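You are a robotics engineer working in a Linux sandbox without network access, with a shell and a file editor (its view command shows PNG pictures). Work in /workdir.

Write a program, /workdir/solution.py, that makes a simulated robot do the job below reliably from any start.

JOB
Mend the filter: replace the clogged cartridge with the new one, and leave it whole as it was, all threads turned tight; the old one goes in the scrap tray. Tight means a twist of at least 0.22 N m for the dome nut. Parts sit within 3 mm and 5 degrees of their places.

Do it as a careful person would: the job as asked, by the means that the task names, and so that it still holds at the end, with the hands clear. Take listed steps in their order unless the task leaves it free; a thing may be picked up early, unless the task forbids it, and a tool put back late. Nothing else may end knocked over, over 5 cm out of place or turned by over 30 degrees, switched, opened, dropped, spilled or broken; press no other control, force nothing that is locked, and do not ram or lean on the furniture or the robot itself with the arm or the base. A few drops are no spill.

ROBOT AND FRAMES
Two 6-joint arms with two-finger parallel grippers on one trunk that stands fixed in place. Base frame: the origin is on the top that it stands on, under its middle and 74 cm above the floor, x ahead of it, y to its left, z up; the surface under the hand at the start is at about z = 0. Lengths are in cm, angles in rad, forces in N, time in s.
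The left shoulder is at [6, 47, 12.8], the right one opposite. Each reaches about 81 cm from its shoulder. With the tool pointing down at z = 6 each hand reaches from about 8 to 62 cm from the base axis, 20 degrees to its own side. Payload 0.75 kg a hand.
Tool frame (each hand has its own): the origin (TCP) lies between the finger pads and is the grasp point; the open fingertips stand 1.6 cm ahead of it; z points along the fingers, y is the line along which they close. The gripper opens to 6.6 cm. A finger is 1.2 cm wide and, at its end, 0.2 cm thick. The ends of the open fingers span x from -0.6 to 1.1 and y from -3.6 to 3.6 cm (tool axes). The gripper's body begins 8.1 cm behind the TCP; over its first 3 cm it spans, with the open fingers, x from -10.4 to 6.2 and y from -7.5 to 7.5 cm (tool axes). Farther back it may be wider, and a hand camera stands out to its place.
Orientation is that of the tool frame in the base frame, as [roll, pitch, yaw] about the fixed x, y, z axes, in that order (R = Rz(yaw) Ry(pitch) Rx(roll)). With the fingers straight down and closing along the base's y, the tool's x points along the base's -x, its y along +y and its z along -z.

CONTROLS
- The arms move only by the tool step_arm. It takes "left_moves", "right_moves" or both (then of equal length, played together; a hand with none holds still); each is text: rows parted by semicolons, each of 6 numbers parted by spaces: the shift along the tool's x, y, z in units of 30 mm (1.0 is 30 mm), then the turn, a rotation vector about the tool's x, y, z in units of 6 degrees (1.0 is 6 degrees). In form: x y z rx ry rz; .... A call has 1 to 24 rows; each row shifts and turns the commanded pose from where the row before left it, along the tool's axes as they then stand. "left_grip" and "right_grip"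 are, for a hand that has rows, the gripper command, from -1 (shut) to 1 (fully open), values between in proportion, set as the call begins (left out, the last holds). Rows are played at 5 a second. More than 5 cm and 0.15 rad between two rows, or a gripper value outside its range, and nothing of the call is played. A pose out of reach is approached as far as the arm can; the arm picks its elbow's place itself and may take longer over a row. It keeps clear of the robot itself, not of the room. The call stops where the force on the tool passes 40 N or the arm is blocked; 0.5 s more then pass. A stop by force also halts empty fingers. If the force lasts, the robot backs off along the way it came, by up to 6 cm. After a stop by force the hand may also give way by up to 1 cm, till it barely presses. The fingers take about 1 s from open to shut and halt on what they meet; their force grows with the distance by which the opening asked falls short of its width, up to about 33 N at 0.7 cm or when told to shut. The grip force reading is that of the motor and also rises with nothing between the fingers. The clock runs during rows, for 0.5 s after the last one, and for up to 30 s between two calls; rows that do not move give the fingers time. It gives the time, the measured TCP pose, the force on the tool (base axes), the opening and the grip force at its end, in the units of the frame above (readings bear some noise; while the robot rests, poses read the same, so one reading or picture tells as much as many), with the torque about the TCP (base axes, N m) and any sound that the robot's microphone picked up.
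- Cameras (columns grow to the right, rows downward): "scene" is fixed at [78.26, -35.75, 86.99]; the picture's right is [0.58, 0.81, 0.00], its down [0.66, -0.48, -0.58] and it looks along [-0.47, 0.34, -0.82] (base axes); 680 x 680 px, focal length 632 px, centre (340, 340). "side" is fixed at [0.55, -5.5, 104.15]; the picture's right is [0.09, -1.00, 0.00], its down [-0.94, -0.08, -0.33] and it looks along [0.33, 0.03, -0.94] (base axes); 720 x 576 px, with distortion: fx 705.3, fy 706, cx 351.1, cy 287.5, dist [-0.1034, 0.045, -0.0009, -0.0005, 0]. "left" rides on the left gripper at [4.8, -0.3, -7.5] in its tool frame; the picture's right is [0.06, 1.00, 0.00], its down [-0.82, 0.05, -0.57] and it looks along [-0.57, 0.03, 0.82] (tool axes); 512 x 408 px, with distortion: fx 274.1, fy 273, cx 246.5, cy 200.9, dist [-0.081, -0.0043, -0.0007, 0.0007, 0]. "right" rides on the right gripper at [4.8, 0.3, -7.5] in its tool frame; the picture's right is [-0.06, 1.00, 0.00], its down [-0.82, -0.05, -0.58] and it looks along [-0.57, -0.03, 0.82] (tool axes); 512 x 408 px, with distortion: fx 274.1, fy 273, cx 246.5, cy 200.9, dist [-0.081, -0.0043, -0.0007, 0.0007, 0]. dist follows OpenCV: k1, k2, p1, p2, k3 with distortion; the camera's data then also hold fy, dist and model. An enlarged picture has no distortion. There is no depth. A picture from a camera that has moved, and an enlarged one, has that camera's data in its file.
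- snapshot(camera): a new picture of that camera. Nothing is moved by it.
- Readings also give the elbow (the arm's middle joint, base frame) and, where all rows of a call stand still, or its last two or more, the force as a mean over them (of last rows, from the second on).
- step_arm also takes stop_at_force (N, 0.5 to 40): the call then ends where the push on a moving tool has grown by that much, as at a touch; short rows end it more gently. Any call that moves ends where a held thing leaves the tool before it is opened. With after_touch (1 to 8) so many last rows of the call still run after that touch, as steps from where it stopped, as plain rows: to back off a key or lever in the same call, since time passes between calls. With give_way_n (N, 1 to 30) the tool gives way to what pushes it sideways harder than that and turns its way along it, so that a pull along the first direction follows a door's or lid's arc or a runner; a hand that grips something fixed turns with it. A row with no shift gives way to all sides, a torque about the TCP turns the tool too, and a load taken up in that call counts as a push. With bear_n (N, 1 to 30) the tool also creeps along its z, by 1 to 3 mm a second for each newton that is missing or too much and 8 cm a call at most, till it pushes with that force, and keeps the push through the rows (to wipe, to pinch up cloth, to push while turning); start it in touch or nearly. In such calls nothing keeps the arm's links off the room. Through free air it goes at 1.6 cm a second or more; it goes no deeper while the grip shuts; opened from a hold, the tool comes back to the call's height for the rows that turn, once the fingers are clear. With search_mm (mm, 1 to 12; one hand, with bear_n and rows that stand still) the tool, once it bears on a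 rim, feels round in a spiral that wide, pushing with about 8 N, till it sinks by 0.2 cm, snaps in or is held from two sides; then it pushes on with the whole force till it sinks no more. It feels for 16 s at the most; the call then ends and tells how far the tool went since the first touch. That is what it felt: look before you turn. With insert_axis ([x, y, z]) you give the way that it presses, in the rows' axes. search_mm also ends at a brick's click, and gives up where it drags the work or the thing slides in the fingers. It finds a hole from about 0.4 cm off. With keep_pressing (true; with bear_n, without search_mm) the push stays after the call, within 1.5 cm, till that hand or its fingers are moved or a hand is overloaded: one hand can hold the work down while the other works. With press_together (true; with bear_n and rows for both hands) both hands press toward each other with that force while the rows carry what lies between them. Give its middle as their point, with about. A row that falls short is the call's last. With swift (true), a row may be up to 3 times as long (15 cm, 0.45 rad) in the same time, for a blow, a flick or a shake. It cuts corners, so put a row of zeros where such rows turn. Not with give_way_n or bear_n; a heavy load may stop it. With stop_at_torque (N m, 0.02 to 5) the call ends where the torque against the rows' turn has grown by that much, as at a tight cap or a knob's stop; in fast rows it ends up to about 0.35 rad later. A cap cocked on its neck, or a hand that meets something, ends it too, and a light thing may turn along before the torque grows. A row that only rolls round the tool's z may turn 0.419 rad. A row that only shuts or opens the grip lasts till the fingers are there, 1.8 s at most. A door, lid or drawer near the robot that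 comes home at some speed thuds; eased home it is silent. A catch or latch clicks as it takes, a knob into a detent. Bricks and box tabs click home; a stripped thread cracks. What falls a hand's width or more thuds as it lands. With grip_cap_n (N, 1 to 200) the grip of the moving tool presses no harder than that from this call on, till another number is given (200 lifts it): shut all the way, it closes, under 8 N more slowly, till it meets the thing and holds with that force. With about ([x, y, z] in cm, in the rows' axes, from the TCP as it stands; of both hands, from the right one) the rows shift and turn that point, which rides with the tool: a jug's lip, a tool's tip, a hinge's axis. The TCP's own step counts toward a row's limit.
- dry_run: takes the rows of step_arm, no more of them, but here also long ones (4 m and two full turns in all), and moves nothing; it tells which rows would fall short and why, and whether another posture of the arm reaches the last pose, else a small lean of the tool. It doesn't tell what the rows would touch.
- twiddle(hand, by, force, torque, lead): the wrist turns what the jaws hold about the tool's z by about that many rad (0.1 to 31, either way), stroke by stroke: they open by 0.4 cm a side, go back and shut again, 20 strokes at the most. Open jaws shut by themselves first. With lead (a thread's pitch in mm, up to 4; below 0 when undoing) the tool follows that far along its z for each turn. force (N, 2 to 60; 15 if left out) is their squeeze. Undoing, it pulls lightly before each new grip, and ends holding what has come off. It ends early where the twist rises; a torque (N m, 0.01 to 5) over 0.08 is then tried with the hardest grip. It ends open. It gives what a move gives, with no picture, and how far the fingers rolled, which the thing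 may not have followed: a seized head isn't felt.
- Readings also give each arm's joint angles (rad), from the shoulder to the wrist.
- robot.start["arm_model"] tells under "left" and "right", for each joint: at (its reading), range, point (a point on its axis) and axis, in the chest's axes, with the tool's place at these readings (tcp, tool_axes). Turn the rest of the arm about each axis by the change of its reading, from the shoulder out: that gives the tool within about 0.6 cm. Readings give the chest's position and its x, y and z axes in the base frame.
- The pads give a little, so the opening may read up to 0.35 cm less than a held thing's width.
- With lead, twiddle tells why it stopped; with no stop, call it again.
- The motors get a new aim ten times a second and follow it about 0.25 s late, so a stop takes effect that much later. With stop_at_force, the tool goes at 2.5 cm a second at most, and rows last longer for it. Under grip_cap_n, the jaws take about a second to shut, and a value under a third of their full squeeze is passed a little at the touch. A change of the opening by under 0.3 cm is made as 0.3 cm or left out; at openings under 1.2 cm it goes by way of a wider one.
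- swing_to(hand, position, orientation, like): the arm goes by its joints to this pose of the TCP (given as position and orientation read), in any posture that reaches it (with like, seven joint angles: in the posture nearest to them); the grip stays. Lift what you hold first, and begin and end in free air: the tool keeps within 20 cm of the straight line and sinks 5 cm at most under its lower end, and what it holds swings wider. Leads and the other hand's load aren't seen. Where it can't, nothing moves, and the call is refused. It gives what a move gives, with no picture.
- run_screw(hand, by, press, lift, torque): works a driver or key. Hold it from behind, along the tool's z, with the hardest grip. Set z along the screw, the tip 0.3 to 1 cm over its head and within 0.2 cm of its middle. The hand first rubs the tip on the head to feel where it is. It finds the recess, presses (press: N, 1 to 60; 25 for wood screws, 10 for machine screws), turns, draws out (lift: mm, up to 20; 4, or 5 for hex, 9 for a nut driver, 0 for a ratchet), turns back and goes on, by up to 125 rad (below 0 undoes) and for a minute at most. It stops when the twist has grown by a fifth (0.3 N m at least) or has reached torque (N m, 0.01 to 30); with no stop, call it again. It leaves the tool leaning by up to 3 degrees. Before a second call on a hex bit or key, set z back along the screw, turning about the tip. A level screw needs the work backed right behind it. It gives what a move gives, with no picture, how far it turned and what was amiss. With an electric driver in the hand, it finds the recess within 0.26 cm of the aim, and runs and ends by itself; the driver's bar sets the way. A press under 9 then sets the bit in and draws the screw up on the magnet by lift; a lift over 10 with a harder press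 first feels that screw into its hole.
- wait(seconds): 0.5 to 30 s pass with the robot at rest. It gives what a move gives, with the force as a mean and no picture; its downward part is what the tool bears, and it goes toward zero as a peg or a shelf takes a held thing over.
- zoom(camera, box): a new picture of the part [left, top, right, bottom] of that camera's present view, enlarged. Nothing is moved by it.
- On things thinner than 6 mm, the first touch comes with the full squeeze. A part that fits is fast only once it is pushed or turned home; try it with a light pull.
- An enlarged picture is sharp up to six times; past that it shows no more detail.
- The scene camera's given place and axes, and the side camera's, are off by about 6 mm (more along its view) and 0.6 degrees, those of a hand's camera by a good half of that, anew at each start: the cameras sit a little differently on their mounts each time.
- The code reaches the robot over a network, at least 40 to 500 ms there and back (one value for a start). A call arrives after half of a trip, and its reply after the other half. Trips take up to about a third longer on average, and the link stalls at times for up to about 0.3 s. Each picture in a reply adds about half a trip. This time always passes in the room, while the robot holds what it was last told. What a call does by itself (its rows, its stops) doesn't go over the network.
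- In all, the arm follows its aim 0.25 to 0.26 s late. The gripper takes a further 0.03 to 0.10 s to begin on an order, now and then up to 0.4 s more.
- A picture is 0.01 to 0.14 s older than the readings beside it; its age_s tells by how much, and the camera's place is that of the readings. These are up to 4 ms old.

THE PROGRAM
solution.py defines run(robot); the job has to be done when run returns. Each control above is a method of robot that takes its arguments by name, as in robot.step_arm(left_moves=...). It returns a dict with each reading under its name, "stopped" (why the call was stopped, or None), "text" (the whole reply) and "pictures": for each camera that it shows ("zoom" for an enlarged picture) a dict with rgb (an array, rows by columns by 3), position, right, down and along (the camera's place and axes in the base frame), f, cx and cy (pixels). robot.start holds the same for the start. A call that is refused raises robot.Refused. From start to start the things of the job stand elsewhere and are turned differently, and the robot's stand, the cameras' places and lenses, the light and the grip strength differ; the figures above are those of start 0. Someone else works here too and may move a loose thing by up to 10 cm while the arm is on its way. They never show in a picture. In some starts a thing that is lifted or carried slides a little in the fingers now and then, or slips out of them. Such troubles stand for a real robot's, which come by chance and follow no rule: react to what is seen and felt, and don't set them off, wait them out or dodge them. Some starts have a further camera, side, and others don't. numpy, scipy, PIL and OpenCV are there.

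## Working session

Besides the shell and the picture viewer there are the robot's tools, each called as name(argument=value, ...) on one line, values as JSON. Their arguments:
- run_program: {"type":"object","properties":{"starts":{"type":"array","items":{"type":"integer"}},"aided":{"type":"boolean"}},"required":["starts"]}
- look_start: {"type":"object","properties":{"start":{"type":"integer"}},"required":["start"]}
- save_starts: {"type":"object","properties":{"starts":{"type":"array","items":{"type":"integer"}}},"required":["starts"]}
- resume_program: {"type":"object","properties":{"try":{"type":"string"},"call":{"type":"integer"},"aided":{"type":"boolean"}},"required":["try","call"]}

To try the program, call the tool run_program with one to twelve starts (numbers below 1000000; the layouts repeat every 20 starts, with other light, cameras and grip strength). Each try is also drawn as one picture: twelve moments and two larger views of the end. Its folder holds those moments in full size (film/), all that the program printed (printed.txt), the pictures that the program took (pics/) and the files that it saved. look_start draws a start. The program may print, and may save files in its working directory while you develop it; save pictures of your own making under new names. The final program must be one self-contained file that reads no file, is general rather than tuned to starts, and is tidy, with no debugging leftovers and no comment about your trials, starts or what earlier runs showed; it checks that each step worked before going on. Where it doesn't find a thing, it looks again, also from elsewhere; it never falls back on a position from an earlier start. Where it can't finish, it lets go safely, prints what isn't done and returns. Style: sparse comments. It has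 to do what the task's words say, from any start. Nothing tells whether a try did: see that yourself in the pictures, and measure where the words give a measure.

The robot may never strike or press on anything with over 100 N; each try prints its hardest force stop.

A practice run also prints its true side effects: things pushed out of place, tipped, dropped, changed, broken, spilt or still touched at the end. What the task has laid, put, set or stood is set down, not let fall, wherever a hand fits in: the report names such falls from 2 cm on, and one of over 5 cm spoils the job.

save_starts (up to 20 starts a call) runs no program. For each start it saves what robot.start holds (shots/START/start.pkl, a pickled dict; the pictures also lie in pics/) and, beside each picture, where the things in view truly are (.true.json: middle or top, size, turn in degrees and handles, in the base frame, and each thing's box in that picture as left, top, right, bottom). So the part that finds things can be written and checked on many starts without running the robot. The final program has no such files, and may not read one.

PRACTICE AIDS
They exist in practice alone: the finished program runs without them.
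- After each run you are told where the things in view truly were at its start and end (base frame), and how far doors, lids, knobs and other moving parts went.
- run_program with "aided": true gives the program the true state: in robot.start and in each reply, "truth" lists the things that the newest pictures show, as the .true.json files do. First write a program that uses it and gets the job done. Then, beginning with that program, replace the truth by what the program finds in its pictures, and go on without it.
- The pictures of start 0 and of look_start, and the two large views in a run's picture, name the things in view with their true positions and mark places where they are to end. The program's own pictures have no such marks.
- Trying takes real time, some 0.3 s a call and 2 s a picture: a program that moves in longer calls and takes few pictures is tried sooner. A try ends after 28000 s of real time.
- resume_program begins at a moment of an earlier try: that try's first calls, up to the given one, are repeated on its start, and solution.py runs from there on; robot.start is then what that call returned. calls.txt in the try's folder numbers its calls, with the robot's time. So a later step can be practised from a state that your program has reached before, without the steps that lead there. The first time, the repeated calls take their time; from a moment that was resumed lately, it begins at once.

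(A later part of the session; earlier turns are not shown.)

```bash
cd /workdir && cat build.sh && cat src/1_geom.py src/2_vis.py
```

```text
#!/bin/bash
cd /workdir; cat src/[1-9]*.py "$@" > solution.py; python3 -m py_compile solution.py && wc -l solution.py
"""Replace the filter's cartridge: take off nut, dome and disc, swap the cartridge, and build it up again.

Known outlines are fitted to the pictures. One Kalman filter holds where the things stand and how far the
arms' readings and the cameras' mounts are off, so each look also calibrates the arm that took it.
"""
import cv2
import numpy as np
from scipy.spatial import ConvexHull
from scipy.spatial.transform import Rotation


class Setback(Exception):
    """A step did not come off."""


# ---------------------------------------------------------------- poses and kinematics (cm, rad)

UP = np.array([0.0, 0.0, 1.0])
UPPER_ARM, FOREARM, WRIST = 30.59, 30.0, 19.97
REACH = 59.9
SHOULDER = {'left': np.array([6.0, 47.0, 12.8]), 'right': np.array([6.0, -47.0, 12.8])}
JOINT_SIGN = {'left': np.array([-1, 1, 1, -1, 1, -1]), 'right': np.ones(6)}
FLANGE = np.array([[0, 0, 1.0], [0, 1, 0], [-1, 0, 0]])


def rot(v):
    return Rotation.from_rotvec(v).as_matrix()


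def rotvec(R):
    return Rotation.from_matrix(R).as_rotvec()


def norm(v):
    return np.linalg.norm(v, axis=-1)


def unit(v):
    return v / (norm(v)[..., None] + 1e-12)


def pose(R=np.eye(3), p=(0, 0, 0)):
    T = np.eye(4)
    T[:3, :3], T[:3, 3] = R, p
    return T


def inv(T):
    return pose(T[:3, :3].T, -T[:3, :3].T @ T[:3, 3])


def apply(T, X):
    return X @ T[:3, :3].T + T[:3, 3]


def raised(T, by):
    return pose(p=by * UP) @ T


def twisted(T, x):
    """T shifted by x[:3] and turned by x[3:] in its own axes."""
    return T @ pose(rot(x[3:]), x[:3])


def twist(A, B):
    D = inv(A) @ B
    return np.r_[D[:3, 3], rotvec(D[:3, :3])]


def swing(a, b):
    """The least rotation that takes direction a to b."""
    return rot(unit(np.cross(a, b)) * np.arccos(np.clip(a @ b, -1, 1)))


def bearing(v):
    return np.arctan2(v[1], v[0])


def heading(angle):
    return np.array([np.cos(angle), np.sin(angle), 0.0])


def pointing(towards, lean, roll=0.0):
    """Fingers down, leaning out towards a bearing; at roll 0 the hand camera is on the near side."""
    return rot(towards * UP) @ rot([0, -lean, 0]) @ np.diag([-1.0, 1, -1]) @ rot(roll * UP)


def forward(side, q):
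    waist = rot(q[0] * UP)
    elbow = SHOULDER[side] + UPPER_ARM * (waist @ rot([0, q[1] - 1.3751, 0]))[:, 0]
    fore = waist @ rot([0, q[1] + q[2] - np.pi / 2, 0])
    hand = fore @ Rotation.from_euler('XYX', q[3:]).as_matrix()
    return pose(hand @ FLANGE, elbow + FOREARM * fore[:, 0] + WRIST * hand[:, 0])


def stretch(side, T):
    return T[:3, 3] - WRIST * T[:3, 2] - SHOULDER[side]


def inverse(side, T):
    d = stretch(side, T)
    bend = np.arccos(np.clip((d @ d - UPPER_ARM ** 2 - FOREARM ** 2) / (2 * UPPER_ARM * FOREARM), -0.97, 0.985))
    rise = np.arcsin(d[2] / norm(d)) + np.arctan2(FOREARM * np.sin(bend), UPPER_ARM + FOREARM * np.cos(bend))
    shoulder, elbow = 1.3751 - rise, np.pi / 2 - 1.3751 + bend
    fore = rot(bearing(d) * UP) @ rot([0, bend - rise, 0])
    wrist = Rotation.from_matrix(fore.T @ T[:3, :3] @ FLANGE.T).as_euler('XYX')
    return np.r_[bearing(d), shoulder, elbow, wrist]


def within_reach(side, T):
    """T, leaning out as far as it takes for the wrist to get there."""
    lean = rot(0.005 * unit(np.cross(T[:3, 3] - SHOULDER[side], UP)))
    for _ in range(200):
        if norm(stretch(side, T)) <= REACH:
            return T
        T = pose(lean @ T[:3, :3], T[:3, 3])
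    raise Setback('it is out of reach')


# ---------------------------------------------------------------- shapes

COLOUR = dict(table=(110, 110, 110), plate=(80, 80, 80), label=(195, 190, 182), brass=(140, 105, 45),
              blue=(50, 80, 135), nut=(52, 52, 52), white=(190, 188, 185), tan=(140, 108, 76), paper=(110, 106, 98),
              dirt=(70, 52, 42), bore=(18, 18, 18), steel=(105, 105, 108), red=(140, 40, 35), finger=(36, 36, 36))
MATERIAL = {name: i for i, name in enumerate(COLOUR)}
PALETTE = np.array(list(COLOUR.values()), float)


def segment(a, b, n):
    a, b = np.asarray(a, float), np.asarray(b, float)
    return a + (np.arange(n)[:, None] + 1) / (n + 1) * (b - a), np.tile(unit(b - a), (n, 1))


def circle(r, z, n):
    a = np.arange(n) * 2 * np.pi / n
    return np.c_[r * np.cos(a), r * np.sin(a), np.full(n, z)], np.c_[-np.sin(a), np.cos(a), np.zeros(n)]


class Tube:
    """Tube along z; rough is how far its outline may stray, None if it only hides things."""
    clear = False

    def __init__(self, r, z0, z1, material, rough=0.01, bore=0.0, lining='bore', frame=np.eye(4)):
        self.r, self.z0, self.z1, self.rough, self.bore, self.frame = r, z0, z1, rough, bore, frame
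        self.material, self.lining = MATERIAL[material], MATERIAL[lining]

    def hit(self, eye, d):
        eye, d = apply(self.frame, eye), d @ self.frame[:3, :3].T
        a, b = d[:, 0] ** 2 + d[:, 1] ** 2 + 1e-12, d[:, :2] @ eye[:2]

        def span(r):
            root = b * b - a * (eye[:2] @ eye[:2] - r * r)
            half = np.where(root > 0, np.sqrt(abs(root)) / a, -1e6)
            return -b / a - half, -b / a + half
        ends = (np.array([[self.z0], [self.z1]]) - eye[2]) / (d[:, 2] + 1e-12)
        near, far = span(self.r)
        near, far = np.maximum(near, ends.min(0)), np.minimum(far, ends.max(0))
        enter, leave = span(self.bore)
        inside = (enter < near) & (near < leave)
        t = np.where(inside, leave, near)
        return np.where((t < far) & (t > 0), t, np.inf), np.where(inside, self.lining, self.material)

    def edges(self, eye):
        out = [circle(r, z, 97 if r > 1 else 41) for r in (self.r, self.bore) if r for z in (self.z0, self.z1)]
        return out + self.flanks(eye)

    def flanks(self, eye):
        if norm(eye[:2]) < 1.02 * self.r:
            return []
        feet = [self.r * heading(bearing(eye) + s * np.arccos(self.r / norm(eye[:2]))) for s in (-1, 1)]
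        return [segment(p + self.z0 * UP, p + self.z1 * UP, int(2 + 2.5 * (self.z1 - self.z0))) for p in feet]


class Rim:
    """Round edge of something clear, which hides nothing."""
    clear = True

    def __init__(self, r, z, rough):
        self.r, self.z, self.rough = r, z, rough

    def edges(self, eye):
        return [circle(self.r, self.z, 97 if self.r > 1 else 41)]


class Hull:
    """Convex solid; pairs are the corners between which its telling edges run."""
    clear = False

    def __init__(self, corners, pairs, material, rough=0.01):
        self.corners, self.pairs, self.material, self.rough = np.array(corners), pairs, MATERIAL[material], rough
        self.planes = ConvexHull(self.corners).equations

    def hit(self, eye, d):
        rate = d @ self.planes[:, :3].T + 1e-12
        t = -(self.planes[:, :3] @ eye + self.planes[:, 3]) / rate
        near, far = np.where(rate < 0, t, -np.inf).max(1), np.where(rate > 0, t, np.inf).min(1)
        return np.where((near < far) & (near > 0), near, np.inf), np.full(len(d), self.material)

    def edges(self, eye):
        return [segment(a, b, int(7 + 1.6 * norm(b - a))) for a, b in self.corners[np.array(self.pairs)]]


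def slab(xs, ys, zs, material, rough=0.01, pairs=((1, 3), (3, 7), (7, 5), (5, 1)), yaw=0.0):
    corners = np.array([[x, y, z] for x in xs for y in ys for z in zs]) @ rot(yaw * UP).T
    return Hull(corners, pairs, material, rough)


def head_shape(z=0.0, play=0.0):
    barb = pose(rot([0, np.pi / 2, 0])) @ pose(p=-2.4 * UP)
    return [slab((-8.52, 8.52), (-6, 6), (0, 0.75), 'plate', 0.08),
            slab((-4.04, 4.04), (-5.67, -3.83), (0.8099, 0.81), 'label'),
            Tube(3.37, 0.9, 4.03, 'brass', 0.04), Tube(2.45, 3.9, 4.8, 'brass', None),
            Tube(1.3, -4.9, 4.9, 'brass', None, frame=barb), Tube(0.9, -7.9, 7.9, 'brass', None, frame=barb)]


def cartridge_shape(cap, pleats):
    return lambda z=0.0, play=0.0: [Tube(1.89, z, z + 0.6, cap, 0.01 + play, 0.6),
                                    Tube(1.83, z + 0.6, z + 7.4, pleats, 0.06 + play, 0.6),
                                    Tube(1.89, z + 7.4, z + 8, cap, 0.01 + 2 * play, 0.6)]


def disc_shape(z=0.0, play=0.0):
    return [Tube(2.335, z, z + 1.2, 'blue', 0.01 + 0.5 * play, 0.38)]


def dome_shape(z=0.0, play=0.0):
    if play:
        return [Tube(2.8, z, z + 0.9, 'blue', None, 2.55, 'blue')]
    return [Tube(2.8, z, z + 0.9, 'blue', 0.02, 2.7, 'blue'),
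            Rim(2.78, z + 10.3, 0.03), Rim(2.55, z, 0.03), Rim(0.45, z + 10.4, 0.02)]


def nut_shape(z=0.0, play=0.0):
    return [Tube(1.63, z + 0.4, z + 1.47, 'nut', 0.05, 0.31), Tube(0.32, z, z + 0.41, 'bore', None)]


def tray_shape(z=0.0, play=0.0):
    walls = [slab((6.3, 6.75), (-5.3, 5.3), (0, 3.5), 'red', 0.25, ((5, 7), (4, 6)), k * np.pi / 2) for k in range(4)]
    return walls + [slab((-6.4, 6.4), (-6.4, 6.4), (0, 0.39), 'red', None)]


def fingers_shape(opening):
    corners = np.array([[1.33, 1.7, -1.5], [0.8, 0.165, 1.6], [0.8, -0.01, 1.6], [-0.21, -0.01, 1.6],
                        [-1.33, 0.3, -1.5], [1.33, 0.3, -1.5], [-1.33, 1.7, -1.5], [-0.21, 0.165, 1.6]])
    return [Hull((corners + [0, opening / 2, 0]) * [1, s, 1], ((0, 1), (2, 3), (3, 4)), 'finger') for s in (-1, 1)]


ROD = Tube(0.3, 4.8, 15.45, 'steel', 0.02)
ROD_TOP = 15.9


# ---------------------------------------------------------------- finding shapes in pictures

CELL = 0.25
GRID = np.stack(np.meshgrid(np.arange(-5, 70, CELL), np.arange(-62, 62, CELL), 0.0, indexing='ij'), -1)[:, :, 0]


class View:
    """A picture with its pinhole model; mask marks what the fingers hide."""

    def __init__(self, picture):
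        rgb, self.f, self.c = picture['rgb'], picture['f'], np.array([picture['cx'], picture['cy']]) - 0.5
        self.size = np.array(rgb.shape[1::-1])
        self.img, self.blurs = cv2.GaussianBlur(rgb.astype(np.float32), (0, 0), 0.9), {}
        self.mask = np.zeros(rgb.shape[:2], np.uint8)
        axes = np.c_[picture['right'], picture['down'], picture['along']]
        self.place = pose(Rotation.from_matrix(axes).as_matrix(), picture['position'])

    def blurred(self, width):
        if width not in self.blurs:
            self.blurs[width] = cv2.GaussianBlur(self.img, (0, 0), width)
        return self.blurs[width]

    def pixel(self, X):
        return X[..., :2] / np.maximum(X[..., 2:], 0.5) * self.f + self.c

    def ray(self, u):
        return np.concatenate([(u - self.c) / self.f, np.ones(u.shape[:-1] + (1,))], -1)

    def shows(self, u):
        k = np.clip(u, 0, self.size - 1).astype(int)
        return np.all((u > 4) & (u < self.size - 5), -1) & (self.mask[k[..., 1], k[..., 0]] == 0)


def sample(img, u):
    u = u.astype(np.float32)
    return cv2.remap(img, u[..., 0], u[..., 1], cv2.INTER_LINEAR, borderMode=cv2.BORDER_REPLICATE)


def cast(view, scene, u):
    """Depth, material and solid first met behind each pixel; scene lists (solids, pose in the camera)."""
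    d = view.ray(u)
    depth, material, who = np.full(len(u), 1e3), np.zeros(len(u), int), np.zeros(len(u), np.int64)
    for solids, T in scene:
        eye, local = inv(T)[:3, 3], d @ T[:3, :3]
        for s in solids:
            if not s.clear:
                t, m = s.hit(eye, local)
                k = t < depth
                depth[k], material[k], who[k] = t[k], m[k], id(s)
    return depth, material, who


class Outline:
    """Visible edge points of a body, each with the colour step to be expected across it."""

    def __init__(self, view, solids, T, others):
        eye = inv(T)[:3, 3]
        parts = [(X, D, np.full(len(X), i)) for i, s in enumerate(solids) if s.rough for X, D in s.edges(eye)]
        X, D, owner = (np.concatenate(k) for k in zip(*parts))
        P = apply(T, X)
        u = view.pixel(P)
        along = unit(view.pixel(apply(T, X + 0.01 * D)) - u)
        n = np.c_[along[:, 1], -along[:, 0]]
        ok = view.shows(u) & (P[:, 2] > 2)
        X, owner, z, u, n = X[ok], owner[ok], P[ok, 2], u[ok], n[ok]
        probes = np.concatenate([u + k * n for k in (-0.05, 0.05, -2.5, 2.5, -9, 9)])
        depth, material, who = (a.reshape(6, -1) for a in cast(view, [(solids, T), *others], probes))
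        ok = ((who[:2] == np.array([id(s) for s in solids])[owner]) & (abs(depth[:2] - z) < 0.3)).any(0)
        ok &= material[0] != material[1]
        ok |= np.array([s.clear for s in solids])[owner] & (material[0] == material[1])
        ok &= (depth[:2].min(0) > z - 0.3) & (material[:2] == material[2:4]).all(0)
        ok &= (material[:2] == MATERIAL['label']).any(0) | (material[4:] != MATERIAL['label']).all(0)
        a, b = PALETTE[material[0, ok]], PALETTE[material[1, ok]]
        grey_a, grey_b = a.mean(1, keepdims=True), b.mean(1, keepdims=True)
        hue = (a - grey_a) - (b - grey_b)
        tinted = norm(hue)[:, None] > 30
        shade = np.sign(grey_a - grey_b) * (abs(np.log(grey_a / grey_b)) > 0.5)
        self.step = tinted * unit(hue) * 1.2 + shade * np.where(tinted, 0.06, 1 / 3)
        self.X, self.n, self.u, self.owner = X[ok], n[ok], u[ok], owner[ok]
        rough = np.array([s.rough or 0 for s in solids])[self.owner]
        rough[(material[:2, ok] == MATERIAL['nut']).any(0) & (material[:2, ok] == MATERIAL['bore']).any(0)] = 0.01
        self.sigma = np.hypot(0.5, rough * view.f / z[ok])
        self.crowd = np.bincount(self.owner, minlength=1)[self.owner]
        self.weight = np.where(self.step.any(1), 1, 0.5) / np.sqrt(self.crowd + 20)

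    def response(self, g):
        """Strength of colour gradients g (points, trials, rgb) as evidence of each point's edge."""
        either = ~self.step.any(1)
        s = np.einsum('nkc,nc->nk', g, self.step)
        s[either] = 0.6 * abs(g[either].mean(2))
        return s

    def match(self, view, reach):
        """Offset in pixels from each point to the best edge across it, and that edge's strength."""
        k = np.arange(-reach - 2, reach + 3)
        along = np.c_[-self.n[:, 1], self.n[:, 0]]
        grid = self.u[:, None] + k[:, None] * self.n[:, None]
        profile = sum(sample(view.img, grid + o * along[:, None]) for o in (-1.5, 0, 1.5)) / 3
        s = self.response((profile[:, :-2] - profile[:, 2:]) / 2)
        peaks = s[:, 1:-1] * ((s[:, 1:-1] >= s[:, :-2]) & (s[:, 1:-1] > s[:, 2:]))
        i, r = np.argmax(np.sqrt(np.maximum(peaks, 0)) * (1 - 0.45 * abs(k[2:-2]) / reach), 1), np.arange(len(s))
        a, b, c = s[r, i], s[r, i + 1], s[r, i + 2]
        return k[i + 2] + np.clip(0.5 * (a - c) / (a - 2 * b + c - 1e-9), -1, 1), peaks[r, i]

    def jacobian(self, view, T):
        P = apply(T, self.X)
        J = np.zeros((len(P), 2, 3))
        J[:, 0, 0], J[:, 1, 1], J[:, :, 2] = 1, 1, -P[:, :2] / P[:, 2:]
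        J = J * (view.f / P[:, 2:])[:, :, None] @ T[:3, :3]
        return np.concatenate([J, np.cross(self.X[:, None], J)], 2)


def rough_pose(view, solids, guess, cov, others, rng):
    """Random search within cov for the pose whose outline lies best on the picture's edges."""
    T, prior, wide = guess, np.linalg.inv(cov), cov * 1.5
    for _ in range(7):
        line = Outline(view, solids, T, others)
        if len(line.X) < 12:
            break
        J = line.jacobian(view, T)
        scatter = np.sqrt((J @ wide * J).sum() / len(J) / 2)
        if scatter < 2.5:
            break
        blur = int(np.clip(round(scatter / 3), 1, 8))
        img = view.blurred(blur)
        x = rng.standard_normal((700, 6)) @ np.linalg.cholesky(wide).T
        x[0] = 0
        u, gap = line.u[:, None] + (J @ x.T).transpose(0, 2, 1), blur * line.n[:, None]
        s = np.tanh(line.response(sample(img, u - gap) - sample(img, u + gap)) / 14)
        far = x + twist(guess, T)
        best = x[np.argsort(0.002 * (far @ prior * far).sum(1) - line.weight @ s / line.weight.sum())[:12]]
        apart = np.sqrt(((J @ (best - best[0]).T) ** 2).mean((0, 1)))
        T = twisted(T, best[apart < 3 * blur][:4].mean(0))
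        seen = np.einsum('nia,ni->na', J, line.n)
        wide = np.linalg.inv(np.linalg.inv(wide) + seen.T @ seen / len(J) / (1.1 * blur) ** 2)
    return T


class Fit:
    """Pose T of a body in the camera, its information, and the share of the outline that bears it out."""

    def __init__(self, view, solids, T, guess, cov, others):
        prior = np.linalg.inv(cov)
        self.T, self.share, self.score, self.count, self.line = T, 0.0, -1.0, 0, None
        for reach in (12, 9, 7, 5, 4, 3):
            line = Outline(view, solids, T, others)
            if len(line.X) < 12:
                return
            off, strength = line.match(view, int(reach + line.sigma.max()))
            J = np.einsum('nia,ni->na', line.jacobian(view, T), line.n)
            sigma = np.hypot(line.sigma, 0.4 * (reach - 3))
            trust = np.clip((strength - 0.6) / 2.5, 0, 1) / sigma ** 2 / (1 + line.crowd / 12)
            x, x0 = np.zeros(6), twist(guess, T)
            for _ in range(5):
                w = trust * np.maximum(1 - ((off - J @ x) / (0.8 + 3 * sigma)) ** 2, 0) ** 2
                self.info = J.T * w @ J
                x = np.linalg.solve(self.info + prior, J.T @ (w * off) - prior @ x0)
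            T = twisted(T, x)
        self.good = (abs(off - J @ x) < 0.6 + 1.6 * line.sigma) & (strength > 1.0)
        self.T, self.line, self.share, self.count = T, line, self.good.mean(), int(self.good.sum())
        self.score = line.weight @ (self.good * np.tanh(strength / 3)) / (line.weight.sum() + 2)
        self.score -= 0.002 * (x + x0) @ prior @ (x + x0)


def best_fit(view, solids, guess, cov, others=()):
    rng = np.random.default_rng(0)
    starts = [guess] + [rough_pose(view, solids, guess, cov, others, rng) for _ in range(3)]
    return max((Fit(view, solids, T, guess, cov, others) for T in starts), key=lambda fit: fit.score)


def spread(shift, turn, at=0.0):
    """Covariance of a pose that is unsure by shift and turn about the height at on its axis."""
    A = np.eye(6)
    A[0, 4], A[1, 3] = -at, at
    return A @ np.diag(np.r_[np.ones(3) * shift, np.ones(3) * turn] ** 2) @ A.T


def from_above(view, eye, img, z):
    """img as it lies on the level z, over GRID, and which cells of it the view shows."""
    P = apply(inv(eye), GRID + z * UP)
    u = view.pixel(P)
    return sample(img, u), view.shows(u) & (P[..., 2] > 2)


def tones(view, eye, z):
    """Log colour on the level z, relative to that of the table."""
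    img, shown = from_above(view, eye, np.log(view.img + 8), z)
    middle = shown & (norm(GRID - [25, -10, 0]) < 35)
    return img - (np.median(img[middle], 0) if middle.any() else 0), shown


def likely_places(view, eye, colour, z, length, width, hole, count):
    """Poses at which a patch of that colour stands out: a ring or disc if length is None, else a bar."""
    img, shown = tones(view, eye, z)
    tone = np.log(np.add(COLOUR[colour], 8) / 118)
    tone -= tone.mean() * (np.ptp(tone) > 0.3)
    likeness = (np.clip(img @ tone / (tone @ tone), -0.3, 1) * shown).astype(np.float32)
    n = int(1.5 * (length or width) / CELL) + 2
    x, y = np.mgrid[-n:n + 1, -n:n + 1] * CELL
    yaws, scores = np.arange(12 if length else 1) * np.pi / 12, []
    for yaw in yaws:
        a, b = x * np.cos(yaw) + y * np.sin(yaw), y * np.cos(yaw) - x * np.sin(yaw)
        beyond = np.maximum(abs(a) - length, abs(b) - width) if length else np.hypot(a, b) - width
        core = np.hypot(a, b) < hole
        inside, around = (beyond < 0) & ~core, (beyond > 0.2) & (beyond < 1.2)
        kernel = (1 + core.any() / 2) * inside / inside.sum() - around / around.sum() - core / (2 * core.sum() + 1e-9)
        scores.append(cv2.filter2D(likeness, -1, kernel.astype(np.float32)))
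    score = np.max(scores, 0)
    peaks = np.argwhere((score == cv2.dilate(score, np.ones((17, 17)))) & (score > 0.12))
    peaks = sorted(map(tuple, peaks), key=lambda k: -score[k])[:count]
    return [pose(rot(yaws[np.argmax(scores, 0)[k]] * UP), GRID[k]) for k in peaks]
```

```bash
cd /workdir && cat src/3_arm.py src/4_job.py dev/hook.py dev/t1.py
```

```text
# ---------------------------------------------------------------- what is known of things, cameras and arms

class Estimate:
    """Joint Gaussian over blocks of unknowns, each filed under a key."""

    def __init__(self):
        self.x, self.P, self.slots = np.zeros(0), np.zeros((0, 0)), {}

    def __getitem__(self, key):
        return self.x[self.slots[key]]

    def loosen(self, key, cov, keep=1.0):
        if key not in self.slots:
            self.slots[key] = len(self.x) + np.arange(len(cov))
            self.x, self.P = np.pad(self.x, (0, len(cov))), np.pad(self.P, (0, len(cov)))
        k = self.slots[key]
        self.x[k] *= keep
        self.P[k] *= keep
        self.P[:, k] *= keep
        self.P[np.ix_(k, k)] += cov

    def slope(self, predict):
        T, J = predict(), np.zeros((6, len(self.x)))
        for i in range(len(self.x)):
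            self.x[i] += 1e-5
            J[:, i] = twist(T, predict()) / 1e-5
            self.x[i] -= 1e-5
        return T, J

    def expect(self, predict):
        T, J = self.slope(predict)
        return T, J @ self.P @ J.T

    def update(self, predict, fit):
        before = self.x.copy()
        for _ in range(2):
            T, J = self.slope(predict)
            gain = self.P @ J.T @ np.linalg.solve(np.eye(6) + fit.info @ J @ self.P @ J.T, fit.info)
            self.x = before + gain @ (twist(T, fit.T) + J @ (self.x - before))
        self.P -= gain @ J @ self.P
        self.P = (self.P + self.P.T) / 2


class Thing:
    """Its origin is the middle of its foot; base is what carries it: an arm, the head, or None for the table."""

    def __init__(self, known, name, shape, radius, height, patch, seat=0.0, hold=0.0):
        self.known, self.name, self.shape, self.radius, self.height = known, name, shape, radius, height
        self.patch, self.seat, self.hold = patch, seat, hold
        self.base, self.place = None, None

    def put(self, place, cov, base=None):
        self.place, self.base = place, base
        self.known.loosen(self, cov, keep=0.0)

    def local(self):
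        return twisted(self.place, self.known[self])

    def pose(self):
        return self.base.pose() @ self.local() if self.base else self.local()

    def at(self, height=0.0):
        return apply(self.pose(), height * UP)


class Camera:
    def __init__(self, robot, known, name):
        self.robot, self.known, self.name = robot, known, name
        self.lens = View((robot.start['pictures'].get(name) or robot.snapshot(camera=name)['pictures'][name]))
        self.mount = self.lens.place
        known.loosen((self, 'mount'), spread([0.6, 0.6, 1.2], 0.012))

    def eye(self):
        return twisted(self.mount, self.known[self, 'mount'])

    def picture(self, points):
        """An enlarged picture of the part of the view that holds these points."""
        size = self.lens.size
        u = np.clip(self.lens.pixel(apply(inv(self.eye()), points)), 0, size)
        half = size / 2 * np.clip((np.ptp(u, axis=0) / size).max(), 0.18, 1)
        centre = np.clip((u.min(0) + u.max(0)) / 2, half, size - half)
        reply = self.robot.zoom(camera=self.name, box=[int(v) for v in np.r_[centre - half, centre + half]])
        return View(reply['pictures']['zoom'])


class Arm(Camera):
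    SAG = np.array([0, -0.014, -0.004, 0, 0, 0])
    FRICTION = np.array([0.0015, 0.010, 0.005, 0.0015, 0.002, 0.002])
    TRIM = np.array([0.025, 0.035, 0.06, 0.05, 0.05, 0.05])
    DRIFT = spread(0.06, 0.003)

    def __init__(self, robot, known, name, readings):
        super().__init__(robot, known, name)
        self.readings, self.load = readings, None
        self.mount = inv(self.read_pose()) @ self.lens.place
        self.goal, self.trim, self.slack = self.joints(), self.SAG.copy(), np.zeros(6)
        self.sent = self.goal + self.trim
        known.loosen((self, 'mount'), spread([0.28, 0.28, 0.55], 0.005), keep=0.0)
        known.loosen((self, 'joints'), np.diag([0.013, 0.013, 0.008, 0.035, 0.025, 0.028]) ** 2)
        known.loosen((self, 'stand'), np.diag([0.45, 0.35, 0.3]) ** 2)
        known.loosen((self, 'drift'), self.DRIFT)

    def read(self, what):
        return np.array(self.readings[f'{self.name}_{what}'], float)

    def joints(self):
        return np.delete(self.read('joint angles'), 2) * JOINT_SIGN[self.name]

    def read_pose(self):
        return pose(Rotation.from_euler('xyz', self.read('orientation')).as_matrix(), self.read('position'))

    def model(self, q):
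        """The true pose of the tool at these joint readings."""
        T, drift = forward(self.name, q + self.known[self, 'joints']), self.known[self, 'drift']
        return pose(rot(drift[3:]) @ T[:3, :3], T[:3, 3] + self.known[self, 'stand'] + drift[:3])

    def solve(self, T):
        drift = self.known[self, 'drift']
        T = pose(rot(-drift[3:]) @ T[:3, :3], T[:3, 3] - self.known[self, 'stand'] - drift[:3])
        return inverse(self.name, within_reach(self.name, T)) - self.known[self, 'joints']

    def pose(self):
        q = self.joints()
        return self.model(q) @ inv(forward(self.name, q)) @ self.read_pose()

    def eye(self):
        return self.pose() @ super().eye()

    def picture(self, points):
        view, half = super().picture(points), self.read('opening') / 2
        finger = np.array([[x, half + y, z] for z, xs, ys in ((1.75, (-0.35, 0.95), (-0.12, 0.3)),
                                                              (-4.5, (-2.6, 2.0), (0.3, 3.4))) for x in xs for y in ys])
        for s in (-1, 1):
            u = view.pixel(apply(inv(super().eye()), finger * [1, s, 1]))
            cv2.fillConvexPoly(view.mask, cv2.convexHull(u.astype(np.int32)), 1)
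        return view

    def send(self, qs, **options):
        """Play commanded joint angles as rows; tells why if the robot stops short."""
        for first in range(0, len(qs), 24):
            poses = [forward(self.name, q) for q in [self.sent, *qs[first:first + 24]]]
            rows = [twist(a, b) / np.repeat([3, np.radians(6)], 3) for a, b in zip(poses, poses[1:])]
            options[self.name + '_moves'] = ';'.join(' '.join(f'{v:.5f}' for v in row) for row in rows)
            self.readings.update(self.robot.step_arm(**options))
            self.sent = qs[first:first + 24][-1]
            if self.readings['stopped']:
                self.goal, self.trim, self.slack = self.joints(), self.SAG.copy(), np.zeros(6)
                self.sent = self.goal + self.trim
                return self.readings['stopped']

    def follow(self, path):
        qs = [self.sent]
        for q in path:
            self.slack, self.goal = np.clip(self.slack + (q - self.goal) / 0.003, -1, 1), q
            last, aim = qs[-1], q + self.trim + self.FRICTION * self.slack
            step = twist(forward(self.name, last), forward(self.name, aim))
            n = int(max(norm(step[:3]) / 4.5, norm(step[3:]) / 0.14)) + 1
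            qs += [last + (aim - last) * (k + 1) / n for k in range(n)]
        why = self.send(qs[1:])
        if why:
            raise Setback(f'the {self.name} arm was stopped: {why}')

    def move(self, T, pace=3.0):
        """Along a straight line, by at most about pace cm a row, easing in and out."""
        q0, q1 = self.goal, self.solve(T)
        A, B = self.model(q0), self.model(q1)
        turn = twist(A, B)[3:]
        wide = max(norm(turn), abs(q1[5] - q0[5]) - 1) > 0.5
        n = int(1.5 * max(norm(B[:3, 3] - A[:3, 3]) / pace, (abs(q1 - q0).max() if wide else norm(turn)) / 0.19)) + 1
        path = []
        for s in (1 - np.cos(np.pi * np.arange(1, n) / n)) / 2:
            R = self.model(q0 + s * (q1 - q0))[:3, :3] if wide else A[:3, :3] @ rot(s * turn)
            path.append(self.solve(pose(R, A[:3, 3] + s * (B[:3, 3] - A[:3, 3]))))
        self.follow(path + [q1, q1])

    def miss(self, T):
        """How far the tool is from T, in cm, with height counted half and a degree as a millimetre."""
        T, now = self.model(self.solve(T)), self.pose()
        return max(norm((T[:3, 3] - now[:3, 3]) * [1, 1, 0.5]), 5.7 * norm(twist(now, T)[3:5]))

    def settle(self, T, within=0.08, pace=3.0, tries=5):
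        """Move to T, then work off what sag and friction leave."""
        if self.miss(T) > within:
            self.move(T, pace)
        for _ in range(tries):
            if self.miss(T) <= within:
                break
            error = self.goal - self.joints()
            error *= abs(error) > 0.0009
            self.trim = np.clip(self.trim + 0.7 * error, self.SAG - self.TRIM, self.SAG + self.TRIM)
            self.slack = np.clip(self.slack + error / 0.003, -1, 1)
            self.follow([self.goal] * 2)

    def grip(self, opening, force=200):
        options = {self.name + '_grip': float(np.clip(opening / 3.3 - 1, -1, 1)), 'grip_cap_n': force}
        self.send([self.sent], **options)
        return float(self.read('opening'))

    def roll(self, to, pace=0.4, **options):
        """Turn the last joint alone."""
        by = (to - self.goal[5]) * np.eye(6)[5]
        n = int(abs(by[5]) / pace - 1e-6) + 1
        self.goal = self.goal + by
        return self.send([self.sent + by * (k + 1) / n for k in range(n)], **options)


# ---------------------------------------------------------------- the job

ON_TABLE = spread([1.5, 1.5, 0.01], [0.001, 0.001, 0.2])
TABLE_CORNERS = np.array([[x, y, z] for x in (5, 60) for y in (-48, 48) for z in (0, 16)], float)


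class Job:
    def __init__(self, robot):
        self.known, self.readings = Estimate(), dict(robot.start)
        self.left, self.right = self.arms = [Arm(robot, self.known, side, self.readings) for side in SHOULDER]
        self.fixed = [Camera(robot, self.known, name) for name in ('side', 'scene') if name in robot.start['pictures']]
        self.things = [Thing(self.known, *data) for data in (
            ('filter head', head_shape, 10.4, ROD_TOP, ('brass', 2.6, 7.8, 1.1, 0)),
            ('scrap tray', tray_shape, 9.0, 3.5, ('red', 2.5, 6.7, 6.7, 0)),
            ('clogged cartridge', cartridge_shape('tan', 'dirt'), 1.9, 8.0, ('tan', 8, None, 1.9, 0.55), 4.8, 6.2),
            ('new cartridge', cartridge_shape('white', 'paper'), 1.9, 8.0, ('white', 8, None, 1.9, 0.55), 4.8, 6.2),
            ('pressure disc', disc_shape, 2.35, 1.2, ('blue', 1, None, 2.35, 0), 12.8, 1.05),
            ('dome', dome_shape, 2.8, 10.7, ('blue', 0.5, None, 3.1, 2.3), 4.0, 8.7),
            ('dome nut', nut_shape, 1.7, 1.5, ('nut', 1.2, None, 1.7, 0), 14.7, 1.1))]
        self.head, self.tray, self.old, self.new, self.disc, self.dome, self.nut = self.things
        for part in (self.old, self.disc, self.dome, self.nut):
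            self.mount(part)

    def mount(self, part):
        part.put(pose(p=part.seat * UP), spread([0.1, 0.1, 0.3], [0.01, 0.01, 0.001]), self.head)

    # ------------------------------------------------------------ looking

    def solids(self, thing, whole=False):
        if thing is not self.head:
            return thing.shape()
        parts = [s for part in self.things if whole and part.base is thing for s in part.shape(part.seat, 0.06)]
        return thing.shape() + parts + [ROD] * (self.nut.base is not thing)

    def measure(self, camera, view, thing, stray=0.25, share=0.62):
        """Fit the thing to the view; if the picture bears it out, take that in."""
        def predict():
            return inv(camera.eye()) @ thing.pose()
        held = thing.base in self.arms
        lean = 0.2 * stray if held else 0.002
        wander = spread(np.array([1, 1, 1 if thing.base else 0.05]) * stray,
                        [lean, lean, 0.1 * stray if thing.patch[2] else 0.001], thing.hold)
        guess, cov = self.known.expect(predict)
        others = [(self.solids(t), inv(camera.eye()) @ t.pose()) for t in self.things
                  if thing not in (t, t.base) and t.place is not None and (t.base is not self.head or self.head.place is not None)]
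        fit = best_fit(view, self.solids(thing, True), guess, 2 * cov + wander, others)
        self.last_fit = fit
        if fit.share < share or fit.count < 35:
            return False
        surprise = twist(guess, fit.T)
        if surprise @ np.linalg.solve(np.eye(6) + fit.info @ cov, fit.info @ surprise) > 30:
            self.known.loosen(thing, 4 * wander)
        self.known.update(predict, fit)
        return True

    def picture(self, camera, things, margin=1.0):
        rims = [apply(t.pose(), circle(t.radius * (0.3 if t is self.head and z else 1) + margin, z, 12)[0])
                for t in things for z in (0, t.height)]
        return camera.picture(np.concatenate(rims))

    def look(self, camera, *things):
        view = self.picture(camera, things)
        return [self.measure(camera, view, t) or self.measure(camera, view, t, 0.9, 0.7) for t in things]

    def calibrate(self, arm):
        """Find the hand camera's place on its mount from the fingertips."""
        def predict():
            return inv(arm.eye()) @ arm.pose()
        view = arm.picture(apply(arm.pose(), np.array([[0, -5.5, 0.5], [0, 5.5, 0.5]])))
        view.mask[:] = 0
        fit = best_fit(view, fingers_shape(arm.read('opening')), *self.known.expect(predict))
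        self.last_fit = fit
        if fit.share > 0.75:
            self.known.update(predict, fit)
        return fit.share > 0.75

    def spot(self, camera, view, thing):
        """Look for the thing anywhere in the view, and make sure of it in an enlarged picture."""
        for place in likely_places(view, camera.eye(), *thing.patch, 3):
            close = None
            for turn in (0, np.pi)[:1 + (thing is self.head)]:
                thing.put(place @ pose(rot(turn * UP)), ON_TABLE * 4)
                close = close or self.picture(camera, [thing], 2.5)
                if self.measure(camera, close, thing, share=0.75):
                    return True
        thing.place = None
        return False

    # ------------------------------------------------------------ moving about

    def stance(self, arm, X, lean):
        """The tool leaning out towards X with its camera on top; turned aside to spare the wrist's stop."""
        return pointing(bearing(X - SHOULDER[arm.name]) + 0.35 * np.sign(SHOULDER[arm.name][1]), lean, np.pi)

    def watch(self, arm, inwards):
        X = SHOULDER[arm.name] + 26 * heading(-inwards * np.sign(SHOULDER[arm.name][1])) + 23 * UP
        arm.move(pose(self.stance(arm, X, 0.8), X))


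import pickle, time, os
np.set_printoptions(precision=2, suppress=True, linewidth=200)
VIEWS = []; FITS = []; TRUTH = {}
_picture = Camera.picture
def picture(self, points):
    zoom = self.robot.zoom; got = {}
    class R:
        def zoom(s, **kw):
            got.update(zoom(**kw)); return got
    real, self.robot = self.robot, R()
    try: v = _picture(self, points)
    finally: self.robot = real
    v.index = len(VIEWS); v.cam = self.name
    TRUTH.clear(); TRUTH.update({t['name']: t for t in got.get('truth') or []})
    if not VIEWS: print(list(got))
    VIEWS.append(dict(cam=self.name, pic=got['pictures']['zoom'], eye=self.eye(), truth=dict(TRUTH), mask=v.mask))
    return v
Camera.picture = picture
_best_fit = best_fit
def best_fit(view, solids, guess, cov, others=()):
    f = _best_fit(view, solids, guess, cov, others)
    FITS.append(dict(view=view.index, guess=guess, cov=cov, T=f.T, share=f.share, count=f.count, name='fingers',
                     u=view.pixel(apply(f.T, f.line.X)) if f.line else np.zeros((0, 2)), good=f.good if f.line else []))
    return f
_measure = Job.measure
def measure(self, camera, view, thing, *a, **k):
    before = thing.pose(); rel = inv(camera.eye()) @ before
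    ok = _measure(self, camera, view, thing, *a, **k); f = FITS[-1]; f['name'] = thing.name; f['ok'] = ok
    f['state'] = {t.name: (getattr(t.base, 'name', None), inv(camera.eye()) @ t.pose()) for t in self.things if t.place is not None and (t.base is not self.head or self.head.place is not None)}
    t = TRUTH.get({'dome': 'filter dome'}.get(thing.name, thing.name)); P = thing.pose()
    top = thing.height * UP; jump = P[:3, :3] @ (apply(inv(rel) @ inv(camera.eye()) @ P, top) - top)
    print('  t%.0f v%d f%d %s %s %s %.2f/%d jump %s at %s tilt %.1f' % (self.readings['t'], view.index, len(FITS) - 1, camera.name, thing.name, 'ok' if ok else 'NO', f['share'], f['count'], jump, thing.at(thing.height / 2), np.degrees(np.arccos(min(1, P[2, 2])))),
          ('true %s %s' % (t['centre'], t['tilt'])) if t else '')
    return ok
Job.measure = measure
_settle = Arm.settle
def settle(self, T, *a, **k):
    t = self.readings['t']; n = CALLS[0]; _settle(self, T, *a, **k); G = self.model(self.solve(T))
    print('  settle', self.name, T[:3, 3], 'calls', CALLS[0] - n, 'err', self.pose()[:3, 3] - G[:3, 3], 'deg', np.degrees(twist(G, self.pose())[3:]).round(1), 'F', self.read('ft_force').round(0))
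Arm.settle = settle
CALLS = [0]; _send = Arm.send
def send(self, *a, **k):
    CALLS[0] += 1; r = _send(self, *a, **k)
    if r: print('  STOPPED', r, '|', self.readings['text'][:300].replace('\n', ' '))
    if self.readings.get('sound'): print('  SOUND', self.readings.pop('sound'))
    return r
Arm.send = send
def dump():
    pickle.dump(dict(views=VIEWS, fits=FITS), open('data.pkl', 'wb'))
def run(robot):
    j = Job(robot)
    try:
        for arm in j.arms: j.watch(arm, 0.4)
        for c in j.fixed: c.picture(TABLE_CORNERS)
        for arm in j.arms:
            for a in (0.4, 0.9, 1.4):
                j.watch(arm, a)
                if a == 0.9: print('cal', j.calibrate(arm), FITS[-1]['share'], j.known[arm, 'mount'])
                v = arm.picture(TABLE_CORNERS)
                if a == 0.9:
                    for t in (j.head, j.tray, j.new): print(arm.name, t.name, j.spot(arm, v, t))
            j.watch(arm, 0.4)
    finally: dump()
```

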